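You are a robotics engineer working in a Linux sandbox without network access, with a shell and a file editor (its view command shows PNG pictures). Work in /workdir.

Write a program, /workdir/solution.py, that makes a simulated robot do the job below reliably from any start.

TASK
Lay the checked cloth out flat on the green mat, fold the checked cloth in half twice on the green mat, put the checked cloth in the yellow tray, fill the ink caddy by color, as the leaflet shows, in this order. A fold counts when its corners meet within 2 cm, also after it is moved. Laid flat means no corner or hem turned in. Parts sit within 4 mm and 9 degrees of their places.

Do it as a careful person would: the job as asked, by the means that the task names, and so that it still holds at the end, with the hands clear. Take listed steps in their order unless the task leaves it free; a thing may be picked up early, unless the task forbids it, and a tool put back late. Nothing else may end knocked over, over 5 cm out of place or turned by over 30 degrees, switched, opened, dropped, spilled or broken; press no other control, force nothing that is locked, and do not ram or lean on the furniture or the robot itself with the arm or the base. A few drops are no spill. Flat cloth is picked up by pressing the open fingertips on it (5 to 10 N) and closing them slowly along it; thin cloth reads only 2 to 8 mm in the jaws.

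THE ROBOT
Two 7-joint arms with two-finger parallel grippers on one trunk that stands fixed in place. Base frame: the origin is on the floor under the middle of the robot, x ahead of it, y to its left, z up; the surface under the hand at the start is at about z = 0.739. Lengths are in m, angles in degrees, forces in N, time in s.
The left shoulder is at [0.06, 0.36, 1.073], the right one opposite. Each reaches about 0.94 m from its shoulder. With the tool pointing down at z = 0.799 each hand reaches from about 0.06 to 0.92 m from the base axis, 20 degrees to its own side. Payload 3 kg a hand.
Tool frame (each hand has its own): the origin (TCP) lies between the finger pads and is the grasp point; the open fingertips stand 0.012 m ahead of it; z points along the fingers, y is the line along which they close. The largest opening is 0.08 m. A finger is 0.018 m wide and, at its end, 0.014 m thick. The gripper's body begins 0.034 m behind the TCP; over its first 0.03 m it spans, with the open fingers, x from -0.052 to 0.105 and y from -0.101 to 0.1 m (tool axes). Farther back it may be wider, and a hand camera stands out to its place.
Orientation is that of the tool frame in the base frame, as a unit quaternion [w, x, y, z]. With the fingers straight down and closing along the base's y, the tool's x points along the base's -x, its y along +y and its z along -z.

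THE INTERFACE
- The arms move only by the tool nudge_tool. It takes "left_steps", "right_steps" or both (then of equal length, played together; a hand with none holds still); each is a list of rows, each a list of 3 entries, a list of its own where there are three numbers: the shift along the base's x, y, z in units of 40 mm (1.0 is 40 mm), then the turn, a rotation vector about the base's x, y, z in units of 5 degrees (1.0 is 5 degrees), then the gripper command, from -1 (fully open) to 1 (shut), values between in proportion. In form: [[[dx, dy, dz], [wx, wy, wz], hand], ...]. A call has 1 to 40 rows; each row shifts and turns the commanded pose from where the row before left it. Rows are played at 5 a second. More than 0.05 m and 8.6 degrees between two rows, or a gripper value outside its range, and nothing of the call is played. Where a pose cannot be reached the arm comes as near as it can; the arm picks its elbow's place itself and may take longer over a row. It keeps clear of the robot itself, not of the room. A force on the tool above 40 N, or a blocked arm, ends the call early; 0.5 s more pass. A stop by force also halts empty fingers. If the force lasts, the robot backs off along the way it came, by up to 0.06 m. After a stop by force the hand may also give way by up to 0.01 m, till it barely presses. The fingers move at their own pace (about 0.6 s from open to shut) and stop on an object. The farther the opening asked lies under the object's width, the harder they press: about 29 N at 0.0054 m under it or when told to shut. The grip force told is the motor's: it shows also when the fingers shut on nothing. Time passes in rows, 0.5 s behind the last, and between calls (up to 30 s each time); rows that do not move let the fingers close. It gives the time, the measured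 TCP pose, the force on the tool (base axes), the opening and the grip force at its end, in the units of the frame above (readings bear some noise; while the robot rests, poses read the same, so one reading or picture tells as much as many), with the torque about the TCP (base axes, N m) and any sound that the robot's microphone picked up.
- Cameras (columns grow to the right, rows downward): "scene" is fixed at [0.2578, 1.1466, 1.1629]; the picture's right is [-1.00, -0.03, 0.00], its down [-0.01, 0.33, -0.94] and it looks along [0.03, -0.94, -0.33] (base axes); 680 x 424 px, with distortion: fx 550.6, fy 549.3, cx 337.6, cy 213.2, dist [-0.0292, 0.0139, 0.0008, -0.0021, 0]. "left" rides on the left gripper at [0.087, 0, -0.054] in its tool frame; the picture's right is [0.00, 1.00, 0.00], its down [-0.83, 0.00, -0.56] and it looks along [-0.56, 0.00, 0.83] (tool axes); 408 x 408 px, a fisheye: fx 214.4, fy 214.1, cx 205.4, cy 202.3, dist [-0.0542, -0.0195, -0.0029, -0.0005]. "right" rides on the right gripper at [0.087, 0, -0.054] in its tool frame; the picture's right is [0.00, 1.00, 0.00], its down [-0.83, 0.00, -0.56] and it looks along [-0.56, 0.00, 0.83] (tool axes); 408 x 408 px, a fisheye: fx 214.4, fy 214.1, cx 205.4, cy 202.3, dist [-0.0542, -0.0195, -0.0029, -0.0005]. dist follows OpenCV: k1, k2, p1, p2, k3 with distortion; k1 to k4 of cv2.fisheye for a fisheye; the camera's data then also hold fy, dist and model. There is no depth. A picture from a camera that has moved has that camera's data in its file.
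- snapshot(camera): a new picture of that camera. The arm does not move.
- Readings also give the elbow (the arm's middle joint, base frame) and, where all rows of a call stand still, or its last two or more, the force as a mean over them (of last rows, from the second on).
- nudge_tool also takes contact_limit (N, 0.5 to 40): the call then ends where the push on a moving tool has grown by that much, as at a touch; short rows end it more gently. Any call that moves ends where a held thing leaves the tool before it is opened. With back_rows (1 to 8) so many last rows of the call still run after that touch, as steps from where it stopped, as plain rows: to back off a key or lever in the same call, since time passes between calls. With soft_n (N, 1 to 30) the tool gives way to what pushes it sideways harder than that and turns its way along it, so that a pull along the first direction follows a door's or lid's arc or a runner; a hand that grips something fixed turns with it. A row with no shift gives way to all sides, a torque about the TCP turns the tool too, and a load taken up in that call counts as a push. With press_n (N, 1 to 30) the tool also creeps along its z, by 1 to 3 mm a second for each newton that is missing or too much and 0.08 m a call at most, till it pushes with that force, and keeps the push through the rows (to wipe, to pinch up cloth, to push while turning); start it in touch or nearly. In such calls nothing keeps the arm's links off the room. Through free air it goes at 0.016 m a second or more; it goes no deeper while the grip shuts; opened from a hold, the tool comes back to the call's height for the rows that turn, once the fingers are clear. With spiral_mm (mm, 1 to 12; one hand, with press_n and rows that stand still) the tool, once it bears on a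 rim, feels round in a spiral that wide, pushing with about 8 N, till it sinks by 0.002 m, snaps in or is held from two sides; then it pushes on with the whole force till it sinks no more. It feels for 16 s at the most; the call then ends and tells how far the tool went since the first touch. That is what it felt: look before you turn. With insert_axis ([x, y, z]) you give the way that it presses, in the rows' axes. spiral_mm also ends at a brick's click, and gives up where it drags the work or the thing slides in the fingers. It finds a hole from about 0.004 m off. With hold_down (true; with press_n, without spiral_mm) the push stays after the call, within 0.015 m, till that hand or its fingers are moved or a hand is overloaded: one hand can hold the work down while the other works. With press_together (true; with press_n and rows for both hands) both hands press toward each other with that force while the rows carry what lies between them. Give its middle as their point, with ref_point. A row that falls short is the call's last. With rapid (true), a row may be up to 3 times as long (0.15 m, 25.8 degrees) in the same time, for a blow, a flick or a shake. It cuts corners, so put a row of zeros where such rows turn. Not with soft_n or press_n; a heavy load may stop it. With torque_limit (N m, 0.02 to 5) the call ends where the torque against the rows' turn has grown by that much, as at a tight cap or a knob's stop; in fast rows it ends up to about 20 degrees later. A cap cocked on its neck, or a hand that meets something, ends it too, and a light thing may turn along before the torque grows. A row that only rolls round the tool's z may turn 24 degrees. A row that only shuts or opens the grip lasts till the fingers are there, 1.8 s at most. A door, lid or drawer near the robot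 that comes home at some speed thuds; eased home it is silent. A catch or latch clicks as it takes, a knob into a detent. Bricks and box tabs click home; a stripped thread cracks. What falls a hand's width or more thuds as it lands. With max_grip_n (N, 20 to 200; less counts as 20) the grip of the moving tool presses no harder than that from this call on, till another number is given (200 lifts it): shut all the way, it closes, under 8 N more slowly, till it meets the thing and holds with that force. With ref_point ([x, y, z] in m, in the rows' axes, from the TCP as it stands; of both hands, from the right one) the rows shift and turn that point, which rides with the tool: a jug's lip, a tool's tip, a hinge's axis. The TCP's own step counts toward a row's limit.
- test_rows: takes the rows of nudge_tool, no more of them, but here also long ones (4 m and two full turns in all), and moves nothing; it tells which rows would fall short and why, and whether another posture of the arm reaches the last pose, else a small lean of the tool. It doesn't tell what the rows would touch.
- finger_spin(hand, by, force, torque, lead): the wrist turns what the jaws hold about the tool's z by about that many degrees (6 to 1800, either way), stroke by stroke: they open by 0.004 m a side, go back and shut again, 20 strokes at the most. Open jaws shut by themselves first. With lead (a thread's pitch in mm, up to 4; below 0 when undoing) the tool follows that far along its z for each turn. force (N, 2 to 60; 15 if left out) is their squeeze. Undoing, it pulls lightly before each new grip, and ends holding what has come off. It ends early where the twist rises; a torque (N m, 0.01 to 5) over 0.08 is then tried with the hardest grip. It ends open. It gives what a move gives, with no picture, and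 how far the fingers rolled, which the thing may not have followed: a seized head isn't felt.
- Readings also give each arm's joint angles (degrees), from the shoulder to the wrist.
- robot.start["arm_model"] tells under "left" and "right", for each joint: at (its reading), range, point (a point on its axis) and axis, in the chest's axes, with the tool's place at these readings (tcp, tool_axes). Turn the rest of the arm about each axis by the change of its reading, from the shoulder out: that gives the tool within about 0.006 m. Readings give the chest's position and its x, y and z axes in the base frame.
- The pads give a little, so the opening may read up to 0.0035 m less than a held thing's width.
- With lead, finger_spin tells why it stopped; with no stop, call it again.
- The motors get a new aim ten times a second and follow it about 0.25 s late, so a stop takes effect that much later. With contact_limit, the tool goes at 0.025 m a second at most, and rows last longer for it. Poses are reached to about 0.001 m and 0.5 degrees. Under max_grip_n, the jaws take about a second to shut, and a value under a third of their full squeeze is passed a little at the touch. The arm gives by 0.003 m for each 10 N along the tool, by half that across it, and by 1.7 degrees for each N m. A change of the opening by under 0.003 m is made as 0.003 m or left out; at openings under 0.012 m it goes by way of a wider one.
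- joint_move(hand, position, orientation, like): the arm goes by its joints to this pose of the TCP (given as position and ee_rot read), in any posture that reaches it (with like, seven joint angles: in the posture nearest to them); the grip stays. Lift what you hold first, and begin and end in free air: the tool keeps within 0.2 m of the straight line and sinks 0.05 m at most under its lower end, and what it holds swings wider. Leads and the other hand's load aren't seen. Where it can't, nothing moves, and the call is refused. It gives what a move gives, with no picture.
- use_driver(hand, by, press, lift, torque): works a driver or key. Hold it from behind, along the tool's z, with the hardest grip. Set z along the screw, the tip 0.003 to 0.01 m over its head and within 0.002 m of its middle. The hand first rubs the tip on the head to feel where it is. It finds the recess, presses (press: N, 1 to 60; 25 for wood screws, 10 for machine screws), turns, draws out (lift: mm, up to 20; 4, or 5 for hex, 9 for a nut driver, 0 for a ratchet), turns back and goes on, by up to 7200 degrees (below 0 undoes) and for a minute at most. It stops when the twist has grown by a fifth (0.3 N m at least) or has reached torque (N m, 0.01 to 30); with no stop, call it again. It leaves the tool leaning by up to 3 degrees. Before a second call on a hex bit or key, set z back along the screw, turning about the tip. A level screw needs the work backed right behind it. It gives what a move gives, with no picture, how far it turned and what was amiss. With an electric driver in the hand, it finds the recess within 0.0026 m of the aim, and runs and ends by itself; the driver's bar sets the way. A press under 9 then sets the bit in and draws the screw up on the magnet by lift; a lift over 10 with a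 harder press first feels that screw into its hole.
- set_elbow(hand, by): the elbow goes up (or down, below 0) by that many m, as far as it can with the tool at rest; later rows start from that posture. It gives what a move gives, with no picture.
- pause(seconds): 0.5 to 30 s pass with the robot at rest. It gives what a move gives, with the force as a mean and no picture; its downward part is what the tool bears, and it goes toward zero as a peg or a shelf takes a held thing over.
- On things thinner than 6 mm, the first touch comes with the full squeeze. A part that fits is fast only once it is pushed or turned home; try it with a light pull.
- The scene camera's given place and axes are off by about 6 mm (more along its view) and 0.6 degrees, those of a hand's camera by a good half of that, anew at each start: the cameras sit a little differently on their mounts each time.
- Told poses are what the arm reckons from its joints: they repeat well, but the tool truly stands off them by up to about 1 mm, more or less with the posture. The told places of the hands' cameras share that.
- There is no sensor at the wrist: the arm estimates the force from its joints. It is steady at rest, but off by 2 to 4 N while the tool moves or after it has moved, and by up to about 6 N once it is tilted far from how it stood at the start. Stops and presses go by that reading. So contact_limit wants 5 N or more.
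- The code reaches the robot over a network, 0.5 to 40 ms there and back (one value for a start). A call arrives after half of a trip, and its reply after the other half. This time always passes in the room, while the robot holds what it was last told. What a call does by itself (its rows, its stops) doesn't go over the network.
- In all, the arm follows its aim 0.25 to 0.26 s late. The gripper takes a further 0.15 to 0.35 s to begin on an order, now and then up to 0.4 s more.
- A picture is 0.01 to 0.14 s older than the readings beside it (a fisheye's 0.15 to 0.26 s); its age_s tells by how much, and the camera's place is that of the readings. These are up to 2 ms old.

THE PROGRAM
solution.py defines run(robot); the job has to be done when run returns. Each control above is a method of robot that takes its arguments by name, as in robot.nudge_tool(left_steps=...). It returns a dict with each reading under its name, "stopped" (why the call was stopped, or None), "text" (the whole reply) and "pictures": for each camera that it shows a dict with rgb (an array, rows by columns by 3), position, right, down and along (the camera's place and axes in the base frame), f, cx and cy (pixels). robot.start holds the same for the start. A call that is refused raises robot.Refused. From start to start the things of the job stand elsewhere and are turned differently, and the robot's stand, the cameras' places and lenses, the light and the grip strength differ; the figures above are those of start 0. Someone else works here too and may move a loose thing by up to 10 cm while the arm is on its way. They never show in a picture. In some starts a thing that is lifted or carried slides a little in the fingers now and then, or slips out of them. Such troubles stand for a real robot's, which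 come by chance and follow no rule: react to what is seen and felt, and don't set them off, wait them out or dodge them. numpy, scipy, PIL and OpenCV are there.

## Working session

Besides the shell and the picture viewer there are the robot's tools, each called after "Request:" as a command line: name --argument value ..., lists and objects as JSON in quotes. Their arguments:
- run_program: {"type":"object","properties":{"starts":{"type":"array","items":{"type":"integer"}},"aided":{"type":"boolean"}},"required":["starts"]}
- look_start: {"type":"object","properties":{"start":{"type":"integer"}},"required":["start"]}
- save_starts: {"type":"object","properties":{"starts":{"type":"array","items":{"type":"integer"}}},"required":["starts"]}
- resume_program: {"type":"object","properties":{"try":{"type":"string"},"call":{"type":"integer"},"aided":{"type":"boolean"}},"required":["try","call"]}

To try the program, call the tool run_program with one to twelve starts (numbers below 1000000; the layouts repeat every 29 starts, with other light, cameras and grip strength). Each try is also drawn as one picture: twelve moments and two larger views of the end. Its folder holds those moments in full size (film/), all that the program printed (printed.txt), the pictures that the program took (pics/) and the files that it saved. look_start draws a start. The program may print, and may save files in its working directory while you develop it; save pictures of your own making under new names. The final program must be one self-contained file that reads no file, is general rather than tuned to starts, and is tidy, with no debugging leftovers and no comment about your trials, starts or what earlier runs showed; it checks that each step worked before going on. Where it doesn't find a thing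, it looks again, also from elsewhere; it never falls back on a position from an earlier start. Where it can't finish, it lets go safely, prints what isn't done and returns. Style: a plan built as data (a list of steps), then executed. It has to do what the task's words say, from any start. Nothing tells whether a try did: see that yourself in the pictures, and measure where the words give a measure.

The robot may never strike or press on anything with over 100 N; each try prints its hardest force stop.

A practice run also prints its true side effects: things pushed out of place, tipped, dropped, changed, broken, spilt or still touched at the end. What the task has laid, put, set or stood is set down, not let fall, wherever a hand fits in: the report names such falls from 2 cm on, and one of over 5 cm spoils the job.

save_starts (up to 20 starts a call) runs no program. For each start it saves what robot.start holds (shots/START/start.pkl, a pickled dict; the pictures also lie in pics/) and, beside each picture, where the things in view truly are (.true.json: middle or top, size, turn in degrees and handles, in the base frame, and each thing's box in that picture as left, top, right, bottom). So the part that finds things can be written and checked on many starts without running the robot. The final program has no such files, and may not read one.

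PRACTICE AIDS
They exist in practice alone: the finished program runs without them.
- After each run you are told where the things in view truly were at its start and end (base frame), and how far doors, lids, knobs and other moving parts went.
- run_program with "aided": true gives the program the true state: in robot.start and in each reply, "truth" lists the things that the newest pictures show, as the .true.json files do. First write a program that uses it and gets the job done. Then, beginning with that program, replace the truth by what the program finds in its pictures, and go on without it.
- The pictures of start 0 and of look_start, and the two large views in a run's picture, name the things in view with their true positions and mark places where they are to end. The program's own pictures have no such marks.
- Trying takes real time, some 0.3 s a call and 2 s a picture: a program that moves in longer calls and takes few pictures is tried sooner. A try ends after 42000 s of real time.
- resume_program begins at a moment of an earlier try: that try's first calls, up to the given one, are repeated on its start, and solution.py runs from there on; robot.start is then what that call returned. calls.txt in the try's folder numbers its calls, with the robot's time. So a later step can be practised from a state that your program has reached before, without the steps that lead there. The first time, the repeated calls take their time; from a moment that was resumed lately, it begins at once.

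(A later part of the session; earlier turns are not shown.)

```bash
cd /workdir && cat src/60_cloth.py
```

```text
# ---------------------------------------------------------------- handling the cloth

PLEAT_WIDTH = 0.044
OVERHANG = 0.02
CORNER_OVERHANG = 0.027
HEM = 0.037
TRAY_WAY = np.array([(-0.056, 0.012), (-0.04, 0.055), (0.005, 0.12), (0.085, 0.165)])
DIPS = ((30, 0.028), (25, 0.026), (22, 0.023), (19, 0.02), (17, 0.017), (14, 0.013))


@dataclass
class Hold:
    """How a hand takes an end of the folded cloth: turned by yaw and leant against that end's frame."""
    hand: str
    yaw: float
    lean: float

    def pose(self, frame, along, z, tilt, opening=0.0):
        """The fingers swung ahead by tilt, with the lower one's tip at a point of the frame's first axis."""
        ahead, r = at(frame.axes[0], 0), facing(frame.yaw + self.yaw, self.lean)
        swing = turn(np.cross(ahead, UP), tilt)
        offset = ahead * np.sign(tilt) * opening / 2 - r.apply(UP) * FINGERTIP
        return Pose(at(frame.world([along, 0.0]), z) + swing.apply(offset), swing * r)


class Fingers:
    """What the fingers do to cloth: pinch, pat, slide and let go."""
    HOVER = 0.028

    def __init__(self, table):
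        self.table, self.arms = table, table.arms

    def hover(self, poses, opening, clearance=0.09):
        self.table.travel({hand: pose.raised(self.HOVER) for hand, pose in poses.items()}, opening, clearance)

    def land(self, poses):
        for hand in poses:
            self.arms.swing_elbow_out(hand)
        self.arms.move({hand: pose.raised(0.009) for hand, pose in poses.items()}, 0.05)
        for hand, pose in poses.items():
            if not self.arms.touch_down(hand, pose.raised(-0.012)):
                raise Trouble("the fingers met no surface")

    def pinch(self, poses, width):
        """Presses the open fingers on the cloth and closes them along it."""
        self.land(poses)
        for _ in range(4):
            openings = np.linspace(width, 0.0, int(width / 0.0039) + 2).repeat(2)
            if not self.arms.play({hand: [(Pose(self.arms.pose(hand).p, pose.r), opening) for opening in openings]
                                   for hand, pose in poses.items()}, press_n=8):
                break
            width = max(self.arms.opening(hand) for hand in poses)
        self.arms.move({hand: self.arms.pose(hand).raised(0.01) for hand in poses}, 0.05, opening=0.0)

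    def holding(self, hands, layers=1):
        return all(self.arms.opening(hand) >= 0.85 * layers * CLOTH_THICKNESS for hand in hands)

    def carry(self, paths):
        """Takes the held cloth along a list of poses for each hand."""
        while self.arms.play({hand: [(pose, 0.0) for pose in path] for hand, path in paths.items()}):
            hand, path = next(iter(paths.items()))
            reached = int(np.argmin([self.arms.pose(hand).gap(pose)[0] for pose in path]))
            if not self.holding(paths) or reached == len(path) - 1:
                break
            paths = {hand: path[reached + 1:] for hand, path in paths.items()}
        if not self.holding(paths):
            raise Trouble("the cloth slipped from the fingers")

    def draw(self, goals, speed=0.1):
        self.arms.move(goals, speed, within=0.008)
        if not self.holding(goals):
            raise Trouble("the cloth slipped from the fingers")

    def unpleat(self, hands, ahead):
        """Lets go with the fingers pressed down, so that the front one draws the pleat out ahead."""
        poses = {hand: self.arms.pose(hand) for hand in hands}
        self.land({hand: on_tips(pose.tip, self.table.mat_z, pose.r) for hand, pose in poses.items()})
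        self.arms.play({hand: [(self.arms.pose(hand).shifted(at(ahead, 0) * 0.55 * opening), opening)
                               for opening in np.arange(0.012, 0.06, 0.005)] for hand in hands}, press_n=3)
        self.arms.lift(hands, self.HOVER)

    def let_go(self, hands, ahead):
        """Opens the fingers a little, towards the side that the held fold is to fall on."""
        self.arms.play({hand: [(self.arms.pose(hand).shifted(at(ahead, 0) * (opening / 2 - 0.004)), opening)
                               for opening in (0.012, 0.018, 0.024, 0.03)] for hand in hands})
        self.arms.lift(hands, 0.05)

    def pat(self, spots, yaw, layers, opening=0.02, floor=None):
        """Presses the cloth flat at each of the spots."""
        floor = self.table.mat_z if floor is None else floor
        hand, rs = self.table.stance(spots, [yaw])
        self.table.make_room(hand, min(spots, key=lambda xy: SIDE[hand] * xy[1]))
        poses = [on_tips(xy, floor + layers * CLOTH_THICKNESS - 0.001, r) for xy, r in zip(spots, rs)]
        self.hover({hand: poses[0]}, opening)
        track = []
        for last, pose in zip(poses[:1] + poses, poses):
            shares = np.linspace(0, 1, int(np.ceil(np.max(np.divide(last.gap(pose), [0.04, 7])))) + 1)[1:]
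            track += [last.towards(pose, share).raised(self.HOVER) for share in shares]
            track += [pose.raised(height) for height in (0.024, 0.014, 0.005, 0.0, 0.0, 0.0, 0.016, self.HOVER)]
        self.arms.play({hand: [(pose, opening) for pose in track]})

    def slide(self, ways, opening):
        """Presses the fingertips on the cloth at the first of their poses, and slides it along through the others."""
        starts = {hand: way[0] for hand, way in ways.items()}
        self.hover(starts, opening)
        self.land(starts)
        for leg in range(1, max(map(len, ways.values()))):
            distance, angle = np.max([way[leg - 1].gap(way[leg]) for way in ways.values()], 0)
            shares = np.r_[0, np.linspace(0, 1, int(max(distance / 0.012, angle / 3, 3)) + 1)]
            sunk = {hand: self.arms.pose(hand).p[2] - way[leg - 1].p[2] for hand, way in ways.items()}
            if self.arms.play({hand: [(way[leg - 1].towards(way[leg], share).raised(sunk[hand]), opening) for share in shares]
                               for hand, way in ways.items()}, press_n=5):
                break
        self.arms.lift(ways, self.HOVER)

    def turn_about(self, start, goal, yaws):
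        """Slides folded cloth from one frame to another, with the open fingers pressed on its middle."""
        table, swing = self.table, wrap(goal.yaw - start.yaw)

        def way(hand, yaw):
            r = table.leaning(hand, [start.centre], yaw - swing)
            return [on_tips(start.centre, table.mat_z, r), on_tips(goal.centre, table.mat_z, turn(UP, swing) * r)]

        def ease(option):
            hand, poses = option
            roll = self.arms.twist(hand, poses[1]) - self.arms.twist(hand, poses[0])
            return min(self.arms.reserve(hand, *poses), 0.1) - poses[0].r.apply(UP)[2] - (abs(roll - swing) > 180)

        hand, poses = max(((hand, way(hand, goal.yaw + yaw)) for yaw, hand in product(yaws, HANDS)), key=ease)
        table.make_room(hand, min(start.centre, goal.centre, key=lambda xy: SIDE[hand] * xy[1]))
        self.slide({hand: poses}, 0.07)

    def take_overhang(self, hold, end, depth, layers):
        """Reaches under the end that stands out over the table's edge, turns it up and takes it that deep by its faces."""
        table, arms, hand = self.table, self.arms, hold.hand
        edge = table.edge - table.mat.local(end.centre)[0]
        table.make_room(hand, end.centre)
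        table.travel({hand: hold.pose(end, -0.006, table.z + 0.05, 20, FULL_OPENING)}, FULL_OPENING)
        for tilt, dip in DIPS:
            way = [hold.pose(end, along, table.z + height, tilt, FULL_OPENING) for along, height in (
                (-0.006, 0.02), (-0.006, -dip), (min(dip * np.tan(np.radians(tilt)) - 0.002, edge - 0.004), -dip),
                (edge - 0.004, 0.002), (depth, 0.012))]
            if arms.can_reach(hand, [pose.raised(-0.005) for pose in way]):
                break
        for pose in way:
            arms.move({hand: pose}, 0.05)
        arms.play({hand: [(hold.pose(end, depth, table.z + 0.012, tilt, opening), opening)
                          for opening in np.r_[np.linspace(0.07, 0, 8), 0, 0, 0]]})
        if not self.holding([hand], layers):
            raise Trouble("the fingers did not catch all layers of the cloth")

    def release(self):
        """Lays down on the mat whatever cloth the fingers hold, and lifts them clear."""
        table, arms, mat = self.table, self.arms, self.table.mat
        shut = [hand for hand in HANDS if not arms.asked_opening[hand]]
        held = {hand: arms.pose(hand) for hand in shut if self.holding([hand])}
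        if held:
            middle = np.mean([pose.p[:2] for pose in held.values()], 0)
            shift = at(mat.world(np.clip(mat.local(middle), [-0.2, -0.1], [0.1, 0.1])) - middle, 0)
            arms.glide({hand: pose.shifted(shift) for hand, pose in held.items()}, 0.1)
            arms.glide({hand: pose.shifted(shift).raised(min(table.mat_z + 0.03 - pose.p[2], 0)) for hand, pose in held.items()}, 0.06)
        if shut:
            arms.set_opening(shut, FULL_OPENING)
        for hand in HANDS:
            if arms.pose(hand).p[2] < table.z + 0.1:
                arms.lift([hand], 0.1)


class Cloth:
    """The steps of the job that concern the cloth."""
    HOME = np.array([0.0, 0.03])
    TRAY_SPOTS = ((0.15, 0.34), (0.05, 0.42), (0.22, 0.48), (0.1, 0.2))

    def __init__(self, table):
        self.table, self.arms, self.fingers = table, table.arms, Fingers(table)
        self.packet = self.tray = None

    def look(self, spots, height=0.22, thickness=0.002, hand=None):
        hand = hand or self.table.nearer_hand(np.mean(spots, 0))
        return Sight(self.table, [self.table.look_at(hand, xy, height, self.table.mat.yaw) for xy in spots], thickness)

    def look_at_mat(self):
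        return self.look(self.table.mat.world(self.HOME + [[-0.05, 0.0], [0.06, 0.0]]), 0.27)

    def lies_on_mat(self, sight, size, slack):
        """Whether the cloth lies on the mat as a full rectangle of about that size."""
        return (np.abs(np.sort(sight.rect.size) - size).max() < slack and sight.corner_gaps().max() < slack + 0.005
                and self.table.mat.inset(sight.outline).min() > 0)

    def is_flat(self):
        return self.lies_on_mat(self.look_at_mat(), CLOTH_SIDE, 0.01)

    def is_halved(self):
        return self.lies_on_mat(self.look_at_strip(), [CLOTH_SIDE / 2, CLOTH_SIDE - 0.005], 0.01)

    def is_quartered(self):
        return self.packet and self.lies_on_mat(self.look([self.packet.centre], 0.22, 0.006), CLOTH_SIDE / 2, 0.014)

    def is_stowed(self):
        self.find_tray()
        sight = self.look([self.tray.centre], 0.22, 0.008)
        return self.tray.inset(sight.outline).min() > -0.01 and sight.rect.size.max() < CLOTH_SIDE / 2 + 0.03

    def look_at_strip(self):
        return self.look(self.table.mat.world(self.HOME + [[0.0, -0.1], [0.0, 0.1]]), 0.22, 0.004)

    def lift_over_step(self, sight):
        """Lifts the spread cloth's leading edge from the table over the mat's edge, where sliding fingers would catch."""
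        table, mat, fingers = self.table, self.table.mat, self.fingers
        corner, tray = sight.corners()[3], tray_in(table, sight.pictures[0])
        spots = corner + np.array(list(product((-0.038, -0.06, -0.08), (0.012, 0.018, 0.024, 0.03)))) @ sight.rect.axes
        usable = (mat.inset(spots) < -0.014) & (tray.inset(spots) < -0.04 if tray else True)
        spot = spots[usable.argmax()]
        goal = spot - mat.axes[1] * (0.03 - mat.inset(spot))
        hand, (r, _) = table.stance([spot, goal], [sight.rect.yaw + 90])
        table.make_room(hand, spot)
        fingers.hover({hand: on_tips(spot, table.z, r)}, PLEAT_WIDTH)
        fingers.pinch({hand: on_tips(spot, table.z, r)}, PLEAT_WIDTH)
        for xy in (spot, goal):
            fingers.draw({hand: on_tips(xy, table.mat_z + 0.018, r)}, 0.03)
        fingers.unpleat([hand], sight.rect.axes[0])

    def draw_onto_mat(self, sight):
        """Slides the spread cloth by its leading corner past the tray and onto the mat, as far as one hand reaches."""
        table, mat = self.table, self.table.mat
        inward = np.array([-0.016, 0.007])
        start = mat.local(sight.corners()[3] + inward @ sight.rect.axes)
        goal = self.HOME + inward + np.array([0.5, -0.5]) * CLOTH_SIDE - [0.06, 0.0]
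        bend = np.array([min(start[0], goal[0] - 0.05), min(start[1], goal[1] + 0.03)])
        spots = mat.world([*np.linspace(start, bend, 4), goal])
        for count in range(len(spots), 1, -1):
            hand, rs = table.stance(spots[:count], [mat.yaw + 90])
            if all(r.apply(UP)[2] < -0.98 for r in rs):
                break
        table.make_room(hand, min(spots[:count], key=lambda xy: SIDE[hand] * xy[1]))
        self.fingers.slide({hand: [on_tips(xy, table.mat_z, r) for xy, r in zip(spots, rs)]}, 0.012)
        return count == len(spots)

    def square_up(self, sight):
        """Draws the spread cloth to its place on the mat by its two far corners."""
        table, mat = self.table, self.table.mat
        starts, goals = {}, {}
        for hand, corner in zip(HANDS, sight.corners()[[0, 3]]):
            inward = np.array([-0.025, -0.03 * SIDE[hand]])
            start = corner + inward @ sight.rect.axes
            goal = mat.world(self.HOME + inward + np.array([1, SIDE[hand]]) * CLOTH_SIDE / 2)
            _, (r, _) = table.stance([goal, start], [mat.yaw - SIDE[hand] * yaw for yaw in (35, 60, 90)], [hand])
            starts[hand], goals[hand] = on_tips(start, table.mat_z, r), on_tips(goal, table.mat_z, r)
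        table.travel({hand: pose.shifted([0, 0.05 * SIDE[hand], 0.12]) for hand, pose in starts.items()})
        self.fingers.slide({hand: [starts[hand], goals[hand]] for hand in HANDS}, 0.012)

    def lay_flat(self):
        mat = self.table.mat
        sight = self.look([mat.world([-0.02, 0.34])], 0.3)
        if mat.inset(sight.corners()[3]) < 0.012:
            self.lift_over_step(sight)
            sight = self.look([mat.world([-0.02, 0.28])], 0.3)
        if not self.draw_onto_mat(sight):
            self.draw_onto_mat(self.look([mat.world([-0.02, 0.15])], 0.3))
        self.square_up(self.look_at_mat())

    def fold_once(self):
        """Lifts the cloth by its middle line, so that the halves hang together, and lays it down trailing."""
        table, fingers, mat = self.table, self.fingers, self.table.mat
        piece = self.look_at_mat().rect
        lane = Rect(mat.world(self.HOME + [np.clip(0.565 - mat.centre[0], -0.015, 0.065), 0.0]), MAT_SIZE, mat.yaw)
        aside = {hand: 0.086 * SIDE[hand] for hand in HANDS}
        upright = {hand: table.leaning(hand, lane.world([[x, aside[hand]] for x in (-0.1, 0.1)]),
                                       lane.yaw - 90 * SIDE[hand], 10.0) for hand in HANDS}

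        def pose(hand, frame, along, height):
            return on_tips(frame.world([along, aside[hand]]), table.mat_z + height,
                           turn(UP, frame.yaw - lane.yaw) * upright[hand])

        table.travel({hand: pose(hand, piece, 0, 0.13).shifted([0, 0.06 * SIDE[hand], 0]) for hand in HANDS}, PLEAT_WIDTH)
        grips = {hand: pose(hand, piece, Sight(table, [self.arms.picture(hand)]).halfway(piece, aside[hand]), 0)
                 for hand in HANDS}
        fingers.hover(grips, PLEAT_WIDTH)
        fingers.pinch(grips, PLEAT_WIDTH)
        fingers.draw({hand: pose(hand, piece, 0.02, 0.08) for hand in HANDS})
        fingers.draw({hand: pose(hand, lane, 0.11, 0.16) for hand in HANDS})
        fingers.carry({hand: [pose(hand, lane, along, np.interp(along, [-0.08, 0.04, 0.12], [0.008, 0.115, 0.138]))
                              for along in np.linspace(0.1, -0.1, 23)] for hand in HANDS})
        fingers.let_go(HANDS, -lane.axes[0])
        fingers.pat(lane.world([[-0.108, y] for y in np.linspace(0.12, -0.12, 4)]), lane.yaw, 2)

    def choose_hold(self, goals):
        """The easiest way to take an end at the table's edge: the hold, the lane to take it in and the tilt at its goals.

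        Goals gives, for a hold and the end's frame, the poses to be reached under each tilt, the best tilt first.
        """
        table, options = self.table, []
        for hand, yaw, lean, lane in product(HANDS, (90, -90), (0, -12), np.linspace(-0.09, 0.09, 7)):
            hold, end = Hold(hand, yaw, lean), table.mat.shifted([table.edge - OVERHANG, lane])
            takes = [hold.pose(end, 0.0, table.z + height, 30, FULL_OPENING) for height in (-0.03, 0.1)]
            for rank, (tilt, poses) in enumerate(goals(hold, end).items()):
                reserve = self.arms.reserve(hand, *takes, *poses)
                strain = (200 * max(0.015 - reserve, 0) - 3 * min(reserve, 0.04) + 0.5 * rank - 0.04 * lean
                          + 2 * abs(lane) + abs(self.arms.twist(hand, takes[0])) / 2000
                          + (yaw > 0 and lane < -0.06))
                options.append((strain, hold, lane, tilt))
        return min(options, key=lambda option: option[0])[1:]

    def over_edge(self, sight, end, overhang, lane, yaws):
        """Slides the cloth so that a frame on its end stands out over the table's edge; gives that frame as it then is."""
        table = self.table
        outline, middle = end.local(sight.outline), end.local(sight.middle)
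        goal = table.mat.shifted([table.edge - overhang, lane])
        for _ in range(3):
            self.fingers.turn_about(end.shifted(middle), goal.shifted(middle), yaws)
            sight = self.look([goal.world(middle + [0.02, 0.0])], 0.24, 0.004)
            end = sight.follow(goal.shifted(middle), goal.world(outline[outline[:, 0] > 0.05])).shifted(-middle)
            if abs(goal.local(end.centre)[0]) < 0.005 and abs(wrap(end.yaw - goal.yaw)) < 5:
                return end
        raise Trouble("the cloth does not slide to the table's edge")

    def fold_again(self):
        """Turns the strip's right end to the table's edge, takes it there and lays it on the other end."""
        table, mat, fingers, aside = self.table, self.table.mat, self.fingers, -0.005
        low = table.mat_z + 0.01
        hold, lane, tilt = self.choose_hold(lambda hold, end: {
            tilt: [hold.pose(end, CLOTH_SIDE + 0.02, low, tilt, 0.04)] for tilt in (-22, -12, -2)})
        sight = self.look_at_strip()
        strip = sight.rect.seen_along(mat.yaw + 90)
        hind, front = sight.extent(strip, aside)
        end = self.over_edge(sight, strip.shifted([hind, aside]), OVERHANG, lane, (90, -90))
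        fingers.take_overhang(hold, end, OVERHANG + 0.006, 2)
        hand, goal = hold.hand, end.shifted([front - hind - HEM, SHIFT])
        start = self.arms.pose(hand)
        fingers.carry({hand: [start.towards(hold.pose(goal, 0.0, low, tilt), (1 - np.cos(angle)) / 2).raised(0.11 * np.sin(angle))
                              for angle in np.linspace(0, np.pi, 25)[1:]]})
        self.arms.play({hand: [(hold.pose(goal, opening, low, tilt, opening), opening) for opening in np.linspace(0.012, 0.06, 11)]})
        self.arms.lift([hand], 0.05)
        self.packet = Rect(end.world([0.75 * CLOTH_SIDE, -aside]), np.full(2, CLOTH_SIDE / 2), end.yaw)
        fingers.pat(self.packet.world(PATS), end.yaw + 90, 4)

    def find_tray(self):
        """Looks for the tray where it was last or is likely to be, and then once more from right above it."""
        table = self.table
        for spot in ([self.tray.centre] if self.tray else []) + list(table.mat.world(self.TRAY_SPOTS)):
            hand = table.nearer_hand(spot)
            tray = tray_in(table, table.look_at(hand, spot, 0.24 if self.tray else 0.3, table.mat.yaw))
            if tray and (not self.tray or np.linalg.norm(tray.centre - spot) > 0.02):
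                tray = tray_in(table, table.look_at(hand, tray.centre, 0.22, table.mat.yaw))
            if tray:
                self.tray = tray.seen_along(table.mat.yaw)
                return
        raise Trouble("the tray is not to be seen")

    def into_tray(self, hold):
        """The way along the tray's diagonal on which the hanging packet comes to lie in it."""
        diagonal = Rect(self.tray.centre, self.tray.size, self.tray.yaw + 45)
        return [hold.pose(diagonal, along, self.table.z + TRAY_FLOOR + np.interp(along, *TRAY_WAY.T),
                          np.interp(along, [-0.06, -0.02], [20, 40]))
                for along in np.linspace(TRAY_WAY[-1, 0], TRAY_WAY[0, 0], 18)]

    def stow(self):
        """Turns the packet's loose corners to the table's edge, takes them there and lays the packet trailing into the tray."""
        table, fingers, arms = self.table, self.fingers, self.arms
        floor = table.z + TRAY_FLOOR
        self.find_tray()
        hold, lane, tilt = self.choose_hold(lambda hold, end: {20: self.into_tray(hold)[::17]})
        sight = self.look([self.packet.centre], 0.22, 0.006)
        packet = sight.rect.seen_along(self.packet.yaw)
        end = self.over_edge(sight, Rect(packet.corners()[3], packet.size, packet.yaw + 135), CORNER_OVERHANG, lane, (90, -90, 0, 180))
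        fingers.take_overhang(hold, end, CORNER_OVERHANG + 0.006, 4)
        hand = hold.hand
        for along, height in ((0.03, 0.07), (0.06, 0.14), (0.13, 0.22)):
            fingers.draw({hand: hold.pose(end, along, floor + height, 40)})
        for _ in range(3):
            fingers.draw({hand: self.into_tray(hold)[0].raised(0.06)})
            tray = tray_in(table, arms.picture(hand))
            if not tray or np.linalg.norm(tray.centre - self.tray.centre) < 0.015:
                break
            self.tray = tray.seen_along(self.tray.yaw)
        fingers.draw({hand: self.into_tray(hold)[0]})
        fingers.carry({hand: self.into_tray(hold)})
        diagonal = Rect(self.tray.centre, self.tray.size, self.tray.yaw + 45)
        arms.play({hand: [(hold.pose(diagonal, TRAY_WAY[0, 0] - 0.7 * opening, floor + 0.012 + 0.3 * opening, tilt, opening), opening)
                          for opening in np.linspace(0.012, 0.036, 6)]})
        arms.lift([hand], 0.05)
        laid = self.look([self.tray.centre], 0.17, 0.008, hand).rect
        fingers.pat(laid.world([[0.0, 0.0], [-0.045, -0.045]]), self.tray.yaw, 4, floor=floor)
```

```bash
cd /workdir && cat src/70_parts.py
```

```text
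# ---------------------------------------------------------------- seeing the caddy and its parts

COLOURS = ("pink", "yellow", "blue")
WHITE, WOOD, GREEN, DARK, OWN, AIR = range(3, 9)
USUAL_PAINTS = np.array([[200, 125, 150], [180, 150, 30], [40, 60, 130], [160, 160, 160], [135, 100, 68],
                         [55, 110, 75]], np.float32)
CADDY_SIZE = np.array([0.158, 0.17])
CADDY_HEIGHT = 0.022
POCKET_DEPTH = 0.009
COLUMNS = (0.054, 0.0, -0.054)
BAR_ROWS = (0.0305, -0.0225)
BAR_SIZE = np.array([0.008, 0.032])
FINE, COARSE = 0.0005, 0.0012


class Kind:
    """A part's shape about its middle. The profile runs from the foot up: height, half width, paint up to there."""

    def __init__(self, name, row, grip, profile, square=False):
        self.name, self.row, self.square = name, row, square
        levels, self.halves, paints = np.array(profile).T
        self.height, self.width = levels[-1], 2 * self.halves.max()
        self.levels, self.grip, self.paints = levels - self.height / 2, grip - self.height / 2, paints.astype(int)
        around = heading(np.arange(0, 360, 22.5)).T
        around /= self.half_width(around)[:, None]
        self.surface = np.concatenate([at(around * self.width_at(level) / 2, level)
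                                       for level in np.linspace(self.levels[0], self.levels[-1], 8)])
        self.radius = np.linalg.norm(self.surface, axis=1).max()

    def width_at(self, level):
        return 2 * np.interp(level, self.levels, self.halves, 0, 0)

    def half_width(self, local):
        x, y = local[..., 0], local[..., 1]
        return np.maximum(np.abs(x), np.abs(y)) if self.square else np.hypot(x, y)

    def contains(self, local):
        return self.half_width(local) < self.width_at(local[..., 2]) / 2

    def paint_at(self, local):
        paints = self.paints[np.clip(np.searchsorted(self.levels, local[..., 2]), 0, len(self.levels) - 1)]
        if self.square:
            paints[(local[..., 2] > 0) & (np.abs(np.hypot(local[..., 0], local[..., 1]) - 0.0068) < 0.002)] = WHITE
        return np.where(self.contains(local), paints, AIR)

    def rest_height(self, r):
        return -r.apply(self.surface)[:, 2].min()

    def standing(self):
        return [turn(UP, yaw) for yaw in range(0, 90 if self.square else 1, 15)]

    def fallen(self):
        tilts = {90: 360, 180: 90} if self.square else {62: 360, 92: 360}
        return [turn(UP, yaw) * turn([0, 1, 0], tilt) for tilt, period in tilts.items() for yaw in range(0, period, 20)]


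REFILL = Kind("refill", row=0.054, grip=0.029, profile=[
    (0, 0.011, OWN), (0.011, 0.011, OWN), (0.026, 0.011, WHITE), (0.0335, 0.011, OWN), (0.039, 0.007, OWN),
    (0.0495, 0.007, WHITE), (0.060, 0.0025, WHITE)])
DAUBER = Kind("dauber", row=0.004, grip=0.038, profile=[
    (0, 0.014, OWN), (0.0065, 0.014, OWN), (0.0115, 0.014, WOOD), (0.019, 0.0085, WOOD), (0.0335, 0.011, OWN),
    (0.045, 0.011, OWN), (0.052, 0.006, OWN)])
CUBE = Kind("cube", row=-0.051, grip=0.0245, square=True, profile=[
    (0, 0.016, DARK), (0.007, 0.0165, DARK), (0.018, 0.0165, OWN), (0.021, 0.015, OWN)])
KINDS = (REFILL, DAUBER, CUBE)


@dataclass(eq=False)
class Part:
    """The pose is that of the part's middle; None while its place is unknown."""
    kind: Kind
    colour: int
    pose: Pose = None

    @property
    def name(self):
        return f"{COLOURS[self.colour]} {self.kind.name}"

    @property
    def pocket(self):
        return np.array([self.kind.row, COLUMNS[self.colour]])

    @property
    def axis(self):
        return self.pose.r.apply(UP)

    @property
    def tilt(self):
        return np.degrees(np.arccos(np.clip(self.axis[2], -1, 1)))

    @property
    def upright(self):
        return self.tilt < 8

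    def surface(self):
        return self.pose.p + self.pose.r.apply(self.kind.surface)


def chroma(rgb):
    """A colour's hue as a direction and its strength as a length."""
    red, green, blue = np.moveaxis(rgb, -1, 0)
    return np.stack([1.5 * (red - green), blue - green], -1) / (rgb.max(-1, keepdims=True) + 8)


def edge_field(image, faint):
    """Each pixel's edge as a vector at twice its angle, which comes near length 1 well above the faint slope."""
    down, right = np.gradient(image.astype(np.float32), axis=(0, 1))
    doubled = np.stack([(down ** 2 - right ** 2).sum(-1), 2 * (down * right).sum(-1)], -1)
    return doubled / ((down ** 2 + right ** 2).sum(-1, keepdims=True) + np.float32(faint ** 2))


def caddy_paints(local):
    """The paints of the empty caddy's top, at points in its own axes."""
    paints = np.where((np.abs(local) < CADDY_SIZE / 2).all(-1), WOOD, WHITE)
    for colour, column in enumerate(COLUMNS):
        for row in BAR_ROWS:
            paints[(np.abs(local - [row, column]) < BAR_SIZE / 2).all(-1)] = colour
        for kind in KINDS:
            paints[kind.half_width(local - [kind.row, column]) < kind.width / 2 + 0.001] = colour
    return paints


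@cache
def caddy_edges(swing):
    """The edges of the caddy's top when it is turned by swing: the crosswise ones and the lengthwise ones."""
    paints = caddy_paints(Grid(Rect(np.zeros(2), CADDY_SIZE + 0.008, -swing), FINE).xy)
    lines = edge_field(cv2.GaussianBlur((paints == WOOD) * 1.0, (0, 0), 1.5)[..., None], 0.6)
    return lines * (lines[..., :1] > 0), lines * (lines[..., :1] < 0)


def rough_caddy(table, picture):
    """The caddy's place from its pattern, and the colours that the paints have in this light; None if it isn't seen."""
    grid = Grid(Rect(picture.eye[:2], np.full(2, 0.6), table.mat.yaw), 0.003)
    rgb, seen = picture.colours(at(grid.xy, table.z + CADDY_HEIGHT))
    shades = chroma(without_cast(rgb, seen))
    shades[~seen] = 0
    best, caddy = 0.55, None
    for yaw in table.mat.yaw + np.arange(-180, 180, 3):
        patch = Grid(Rect(np.zeros(2), np.full(2, 0.201), table.mat.yaw - yaw), grid.cell)
        match = cv2.matchTemplate(shades, chroma(USUAL_PAINTS)[caddy_paints(patch.xy)], cv2.TM_CCOEFF_NORMED)
        if match.max() > best:
            corner = np.array(np.unravel_index(match.argmax(), match.shape))
            best, caddy = match.max(), Rect(grid.world(corner + (patch.shape[0] - 1) / 2), CADDY_SIZE, yaw)
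    if caddy is None:
        return None
    paints = caddy_paints(caddy.local(grid.xy))
    near = seen & (caddy.inset(grid.xy) > -0.03) & (table.mat.inset(grid.xy) < -0.005)
    samples = [rgb[grid.grown(near & (paints == paint), -0.003)] for paint in range(GREEN)]
    if min(map(len, samples)) < 20:
        return None
    palette = np.array([np.median(sample, 0) for sample in samples])
    return caddy, np.vstack([palette, USUAL_PAINTS[GREEN] * palette[WHITE] / USUAL_PAINTS[WHITE]])


class View:
    """A picture read as paints: for each pixel, how much it looks like each of them or like its surroundings."""

    def __init__(self, picture, palette):
        self.picture = picture
        balance = palette[WHITE].mean() / palette[WHITE]
        rgb = cv2.GaussianBlur(picture.rgb, (0, 0), 0.7) * balance
        self.tones = np.log(rgb + 20)
        shades, pure = chroma(rgb), chroma(palette * balance)[:, None, None]
        strength = np.clip((shades * pure).sum(-1) / ((pure ** 2).sum(-1) + 1e-6), 0.75, 1.4)
        surroundings = chroma(cv2.medianBlur(picture.rgb.astype(np.uint8), 141) * balance)
        distances = ((shades - np.concatenate([strength[..., None] * pure, surroundings[None]])) ** 2).sum(-1)
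        dark = np.clip(2.5 - 12 * rgb.max(-1) / np.percentile(rgb[picture.clear > 0], 85), 0, 1)
        *looks, self.plain = np.exp((distances.min(0) - distances) / 0.025) * (1 - dark)
        self.looks = np.array([*looks, dark], np.float32)
        self.free = self.gains = None

    def expect(self, paints, others=()):
        """Sets what each paint would explain beyond the expected ones, leaving out what other parts cover."""
        free = np.ones(self.plain.shape, np.uint8)
        for part in others:
            cv2.fillConvexPoly(free, cv2.convexHull(np.round(self.picture.pixels(part.surface())).astype(np.int32)), 0)
        self.free = cv2.erode(free, None, iterations=2) * self.picture.clear
        expected = np.take_along_axis(self.looks, np.broadcast_to(paints, free.shape)[None], 0)[0]
        self.gains = (self.looks - np.maximum(expected, self.plain)) * self.free
        self.gains[WHITE] = 0
        return self

    def expect_bare(self, table, caddy, others=()):
        pixels = np.stack(np.indices(self.plain.shape)[::-1], -1)
        paints = caddy_paints(caddy.local(self.picture.on_level(pixels, table.z + CADDY_HEIGHT)))
        ground = self.picture.on_level(pixels, table.z)
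        paints[(paints == WHITE) & (caddy.inset(ground) > 0)] = WOOD
        paints[(paints == WHITE) & (table.mat.inset(ground) > 0)] = GREEN
        return self.expect(paints, others)

    def read(self, image, points):
        return cv2.remap(image.astype(np.float32), self.picture.pixels(points).astype(np.float32), None, cv2.INTER_LINEAR)

    def blots(self, colour, z):
        """The spots of the level z where this colour shows and is not expected."""
        found = ndimage.binary_opening(self.gains[colour] > 0.4)
        count, _, stats, middles = cv2.connectedComponentsWithStats(found.astype(np.uint8))
        spots = self.picture.on_level(middles[1:][stats[1:, cv2.CC_STAT_AREA] > 40], z)
        return spots[np.linalg.norm(spots - self.picture.eye, axis=1) < 1.45 * (self.picture.eye[2] - z), :2]

    def fit_caddy(self, caddy, z):
        """The caddy's place near the given one, and the share of its lengthwise or crosswise edges, if less, that show."""
        grid = Grid(Rect(caddy.centre, CADDY_SIZE + 0.022, caddy.yaw), FINE)
        free = self.read(self.free, at(grid.xy, z))
        edges = edge_field(self.read(self.tones, at(grid.xy, z)), 0.08) * free[..., None]
        fits = []
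        for swing in np.arange(-3, 3.1, 0.5):
            shares = np.array([cv2.matchTemplate(edges, lines, cv2.TM_CCORR)
                               / (cv2.matchTemplate(free, np.linalg.norm(lines, axis=-1), cv2.TM_CCORR) + 25)
                               for lines in caddy_edges(swing)])
            both = shares.mean(0)
            peak = ndimage.center_of_mass(np.exp((both - both.max()) / 0.02))
            moved = Rect(caddy.world((peak - (np.array(both.shape) - 1) / 2) * FINE), CADDY_SIZE, caddy.yaw + swing)
            fits.append((both.max(), moved, shares.min(0).flat[both.argmax()]))
        return max(fits, key=lambda fit: fit[0])[1:]


class Window:
    """A small square of a view about a point, in which a part's drawing is tried at many places at once."""

    def __init__(self, view, centre, half, cell):
        self.eye, self.centre, self.cell = view.picture.eye, centre, cell
        self.along = unit(centre - self.eye)
        across = unit(np.cross(self.along, view.picture.axes[:, 1]))
        self.axes = np.array([across, np.cross(self.along, across)])
        points = self.points(half)
        self.free = view.read(view.free, points)
        self.gains = [view.read(gain, points) for gain in view.gains]
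        self.blur = max(0.7, np.linalg.norm(centre - self.eye) / view.picture.focal[0] / cell)
        self.edges = edge_field(view.read(view.tones, points), 0.05 / self.blur) * self.free[..., None]

    def points(self, half):
        steps = np.arange(-round(half / self.cell), round(half / self.cell) + 1) * self.cell
        return self.centre + np.stack(np.meshgrid(steps, steps, indexing="ij"), -1) @ self.axes

    def drawing(self, kind, r):
        """The paints that the part would show at the window's centre."""
        points = self.points(kind.radius + 0.003)
        rays = (points - self.eye) / np.linalg.norm(self.centre - self.eye) @ r.as_matrix()
        points = (points - self.centre) @ r.as_matrix()
        depths = np.full(points.shape[:2] + (1,), kind.radius)
        for depth in np.arange(kind.radius, -kind.radius, -self.cell):
            depths[kind.contains(points + depth * rays)] = depth
        return kind.paint_at(points + depths * rays)

    def evidence(self, part, r, middles):
        """For each place of the part's middle: painted area borne out and in view, outline borne out and in view."""
        paints = self.drawing(part.kind, r)
        masks = {paint: (paints == paint).astype(np.float32) for paint in (OWN, WOOD, DARK, WHITE, AIR)}
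        lines = edge_field(cv2.GaussianBlur(np.dstack(list(masks.values())), (0, 0), self.blur), 1 / self.blur)

        def tried(image, pattern):
            return cv2.matchTemplate(image, pattern, cv2.TM_CCORR) * self.cell ** 2

        painted = sum(tried(self.gains[part.colour if paint == OWN else paint], masks[paint]) for paint in (OWN, WOOD, DARK))
        totals = [painted, tried(self.free, masks[OWN] + masks[WOOD] + masks[DARK]),
                  tried(self.edges, lines), tried(self.free, np.linalg.norm(lines, axis=-1))]
        rays = middles - self.eye
        shifts = rays * ((self.centre - self.eye) @ self.along / (rays @ self.along))[:, None] @ self.axes.T
        index = shifts / self.cell + (len(painted) - 1) / 2
        return np.array([ndimage.map_coordinates(total, index.T, order=1, mode="nearest") for total in totals])


@dataclass
class Match:
    """How well a pose explains the pictures: the shares of the part's paint and of its outline that they bear out."""
    pose: Pose
    paint: float
    outline: float

    @property
    def score(self):
        return 0.3 * self.paint + self.outline


def best_match(views, part, turns, xy, floor, reach, cell):
    """The best of the part's poses that rest on the floor within reach of xy, turned in one of the given ways."""
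    spots = Grid(Rect(xy, np.full(2, 2 * reach), 0.0), 0.7 * cell).xy.reshape(-1, 2)
    centre = at(xy, floor + part.kind.rest_height(turns[0]))
    windows = [Window(view, centre, part.kind.radius + 1.5 * reach + 0.008, cell) for view in views]
    windows = [window for window in windows if window.free.mean() > 0.1] or windows[:1]
    matches = []
    for r in turns:
        middles = at(spots, floor + part.kind.rest_height(r))
        area, shown, outline, drawn = sum(window.evidence(part, r, middles) for window in windows)
        tries = Match(None, area / (shown + 5e-5), outline / (drawn + 5e-6))
        k = tries.score.argmax()
        matches.append(Match(Pose(middles[k], r), tries.paint[k], tries.outline[k]))
    return max(matches, key=lambda match: match.score)


def refined(views, part, match, floor, cell):
    """The match improved by small turns of the part."""
    for step in (8.0, 4.0, 2.0):
        r = match.pose.r
        swings = [turn(UP, 0)]
        if part.kind.square or r.apply(UP)[2] < 0.99:
            swings += [turn(UP, step), turn(UP, -step)]
        if not part.kind.square and r.apply(UP)[2] < 0.99:
            swings += [turn(np.cross(UP, r.apply(UP)), angle) for angle in (step, -step)]
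        if len(swings) > 1 or step == 2.0:
            match = best_match(views, part, [swing * r for swing in swings], match.pose.p[:2], floor, 0.004, cell)
    return match
```

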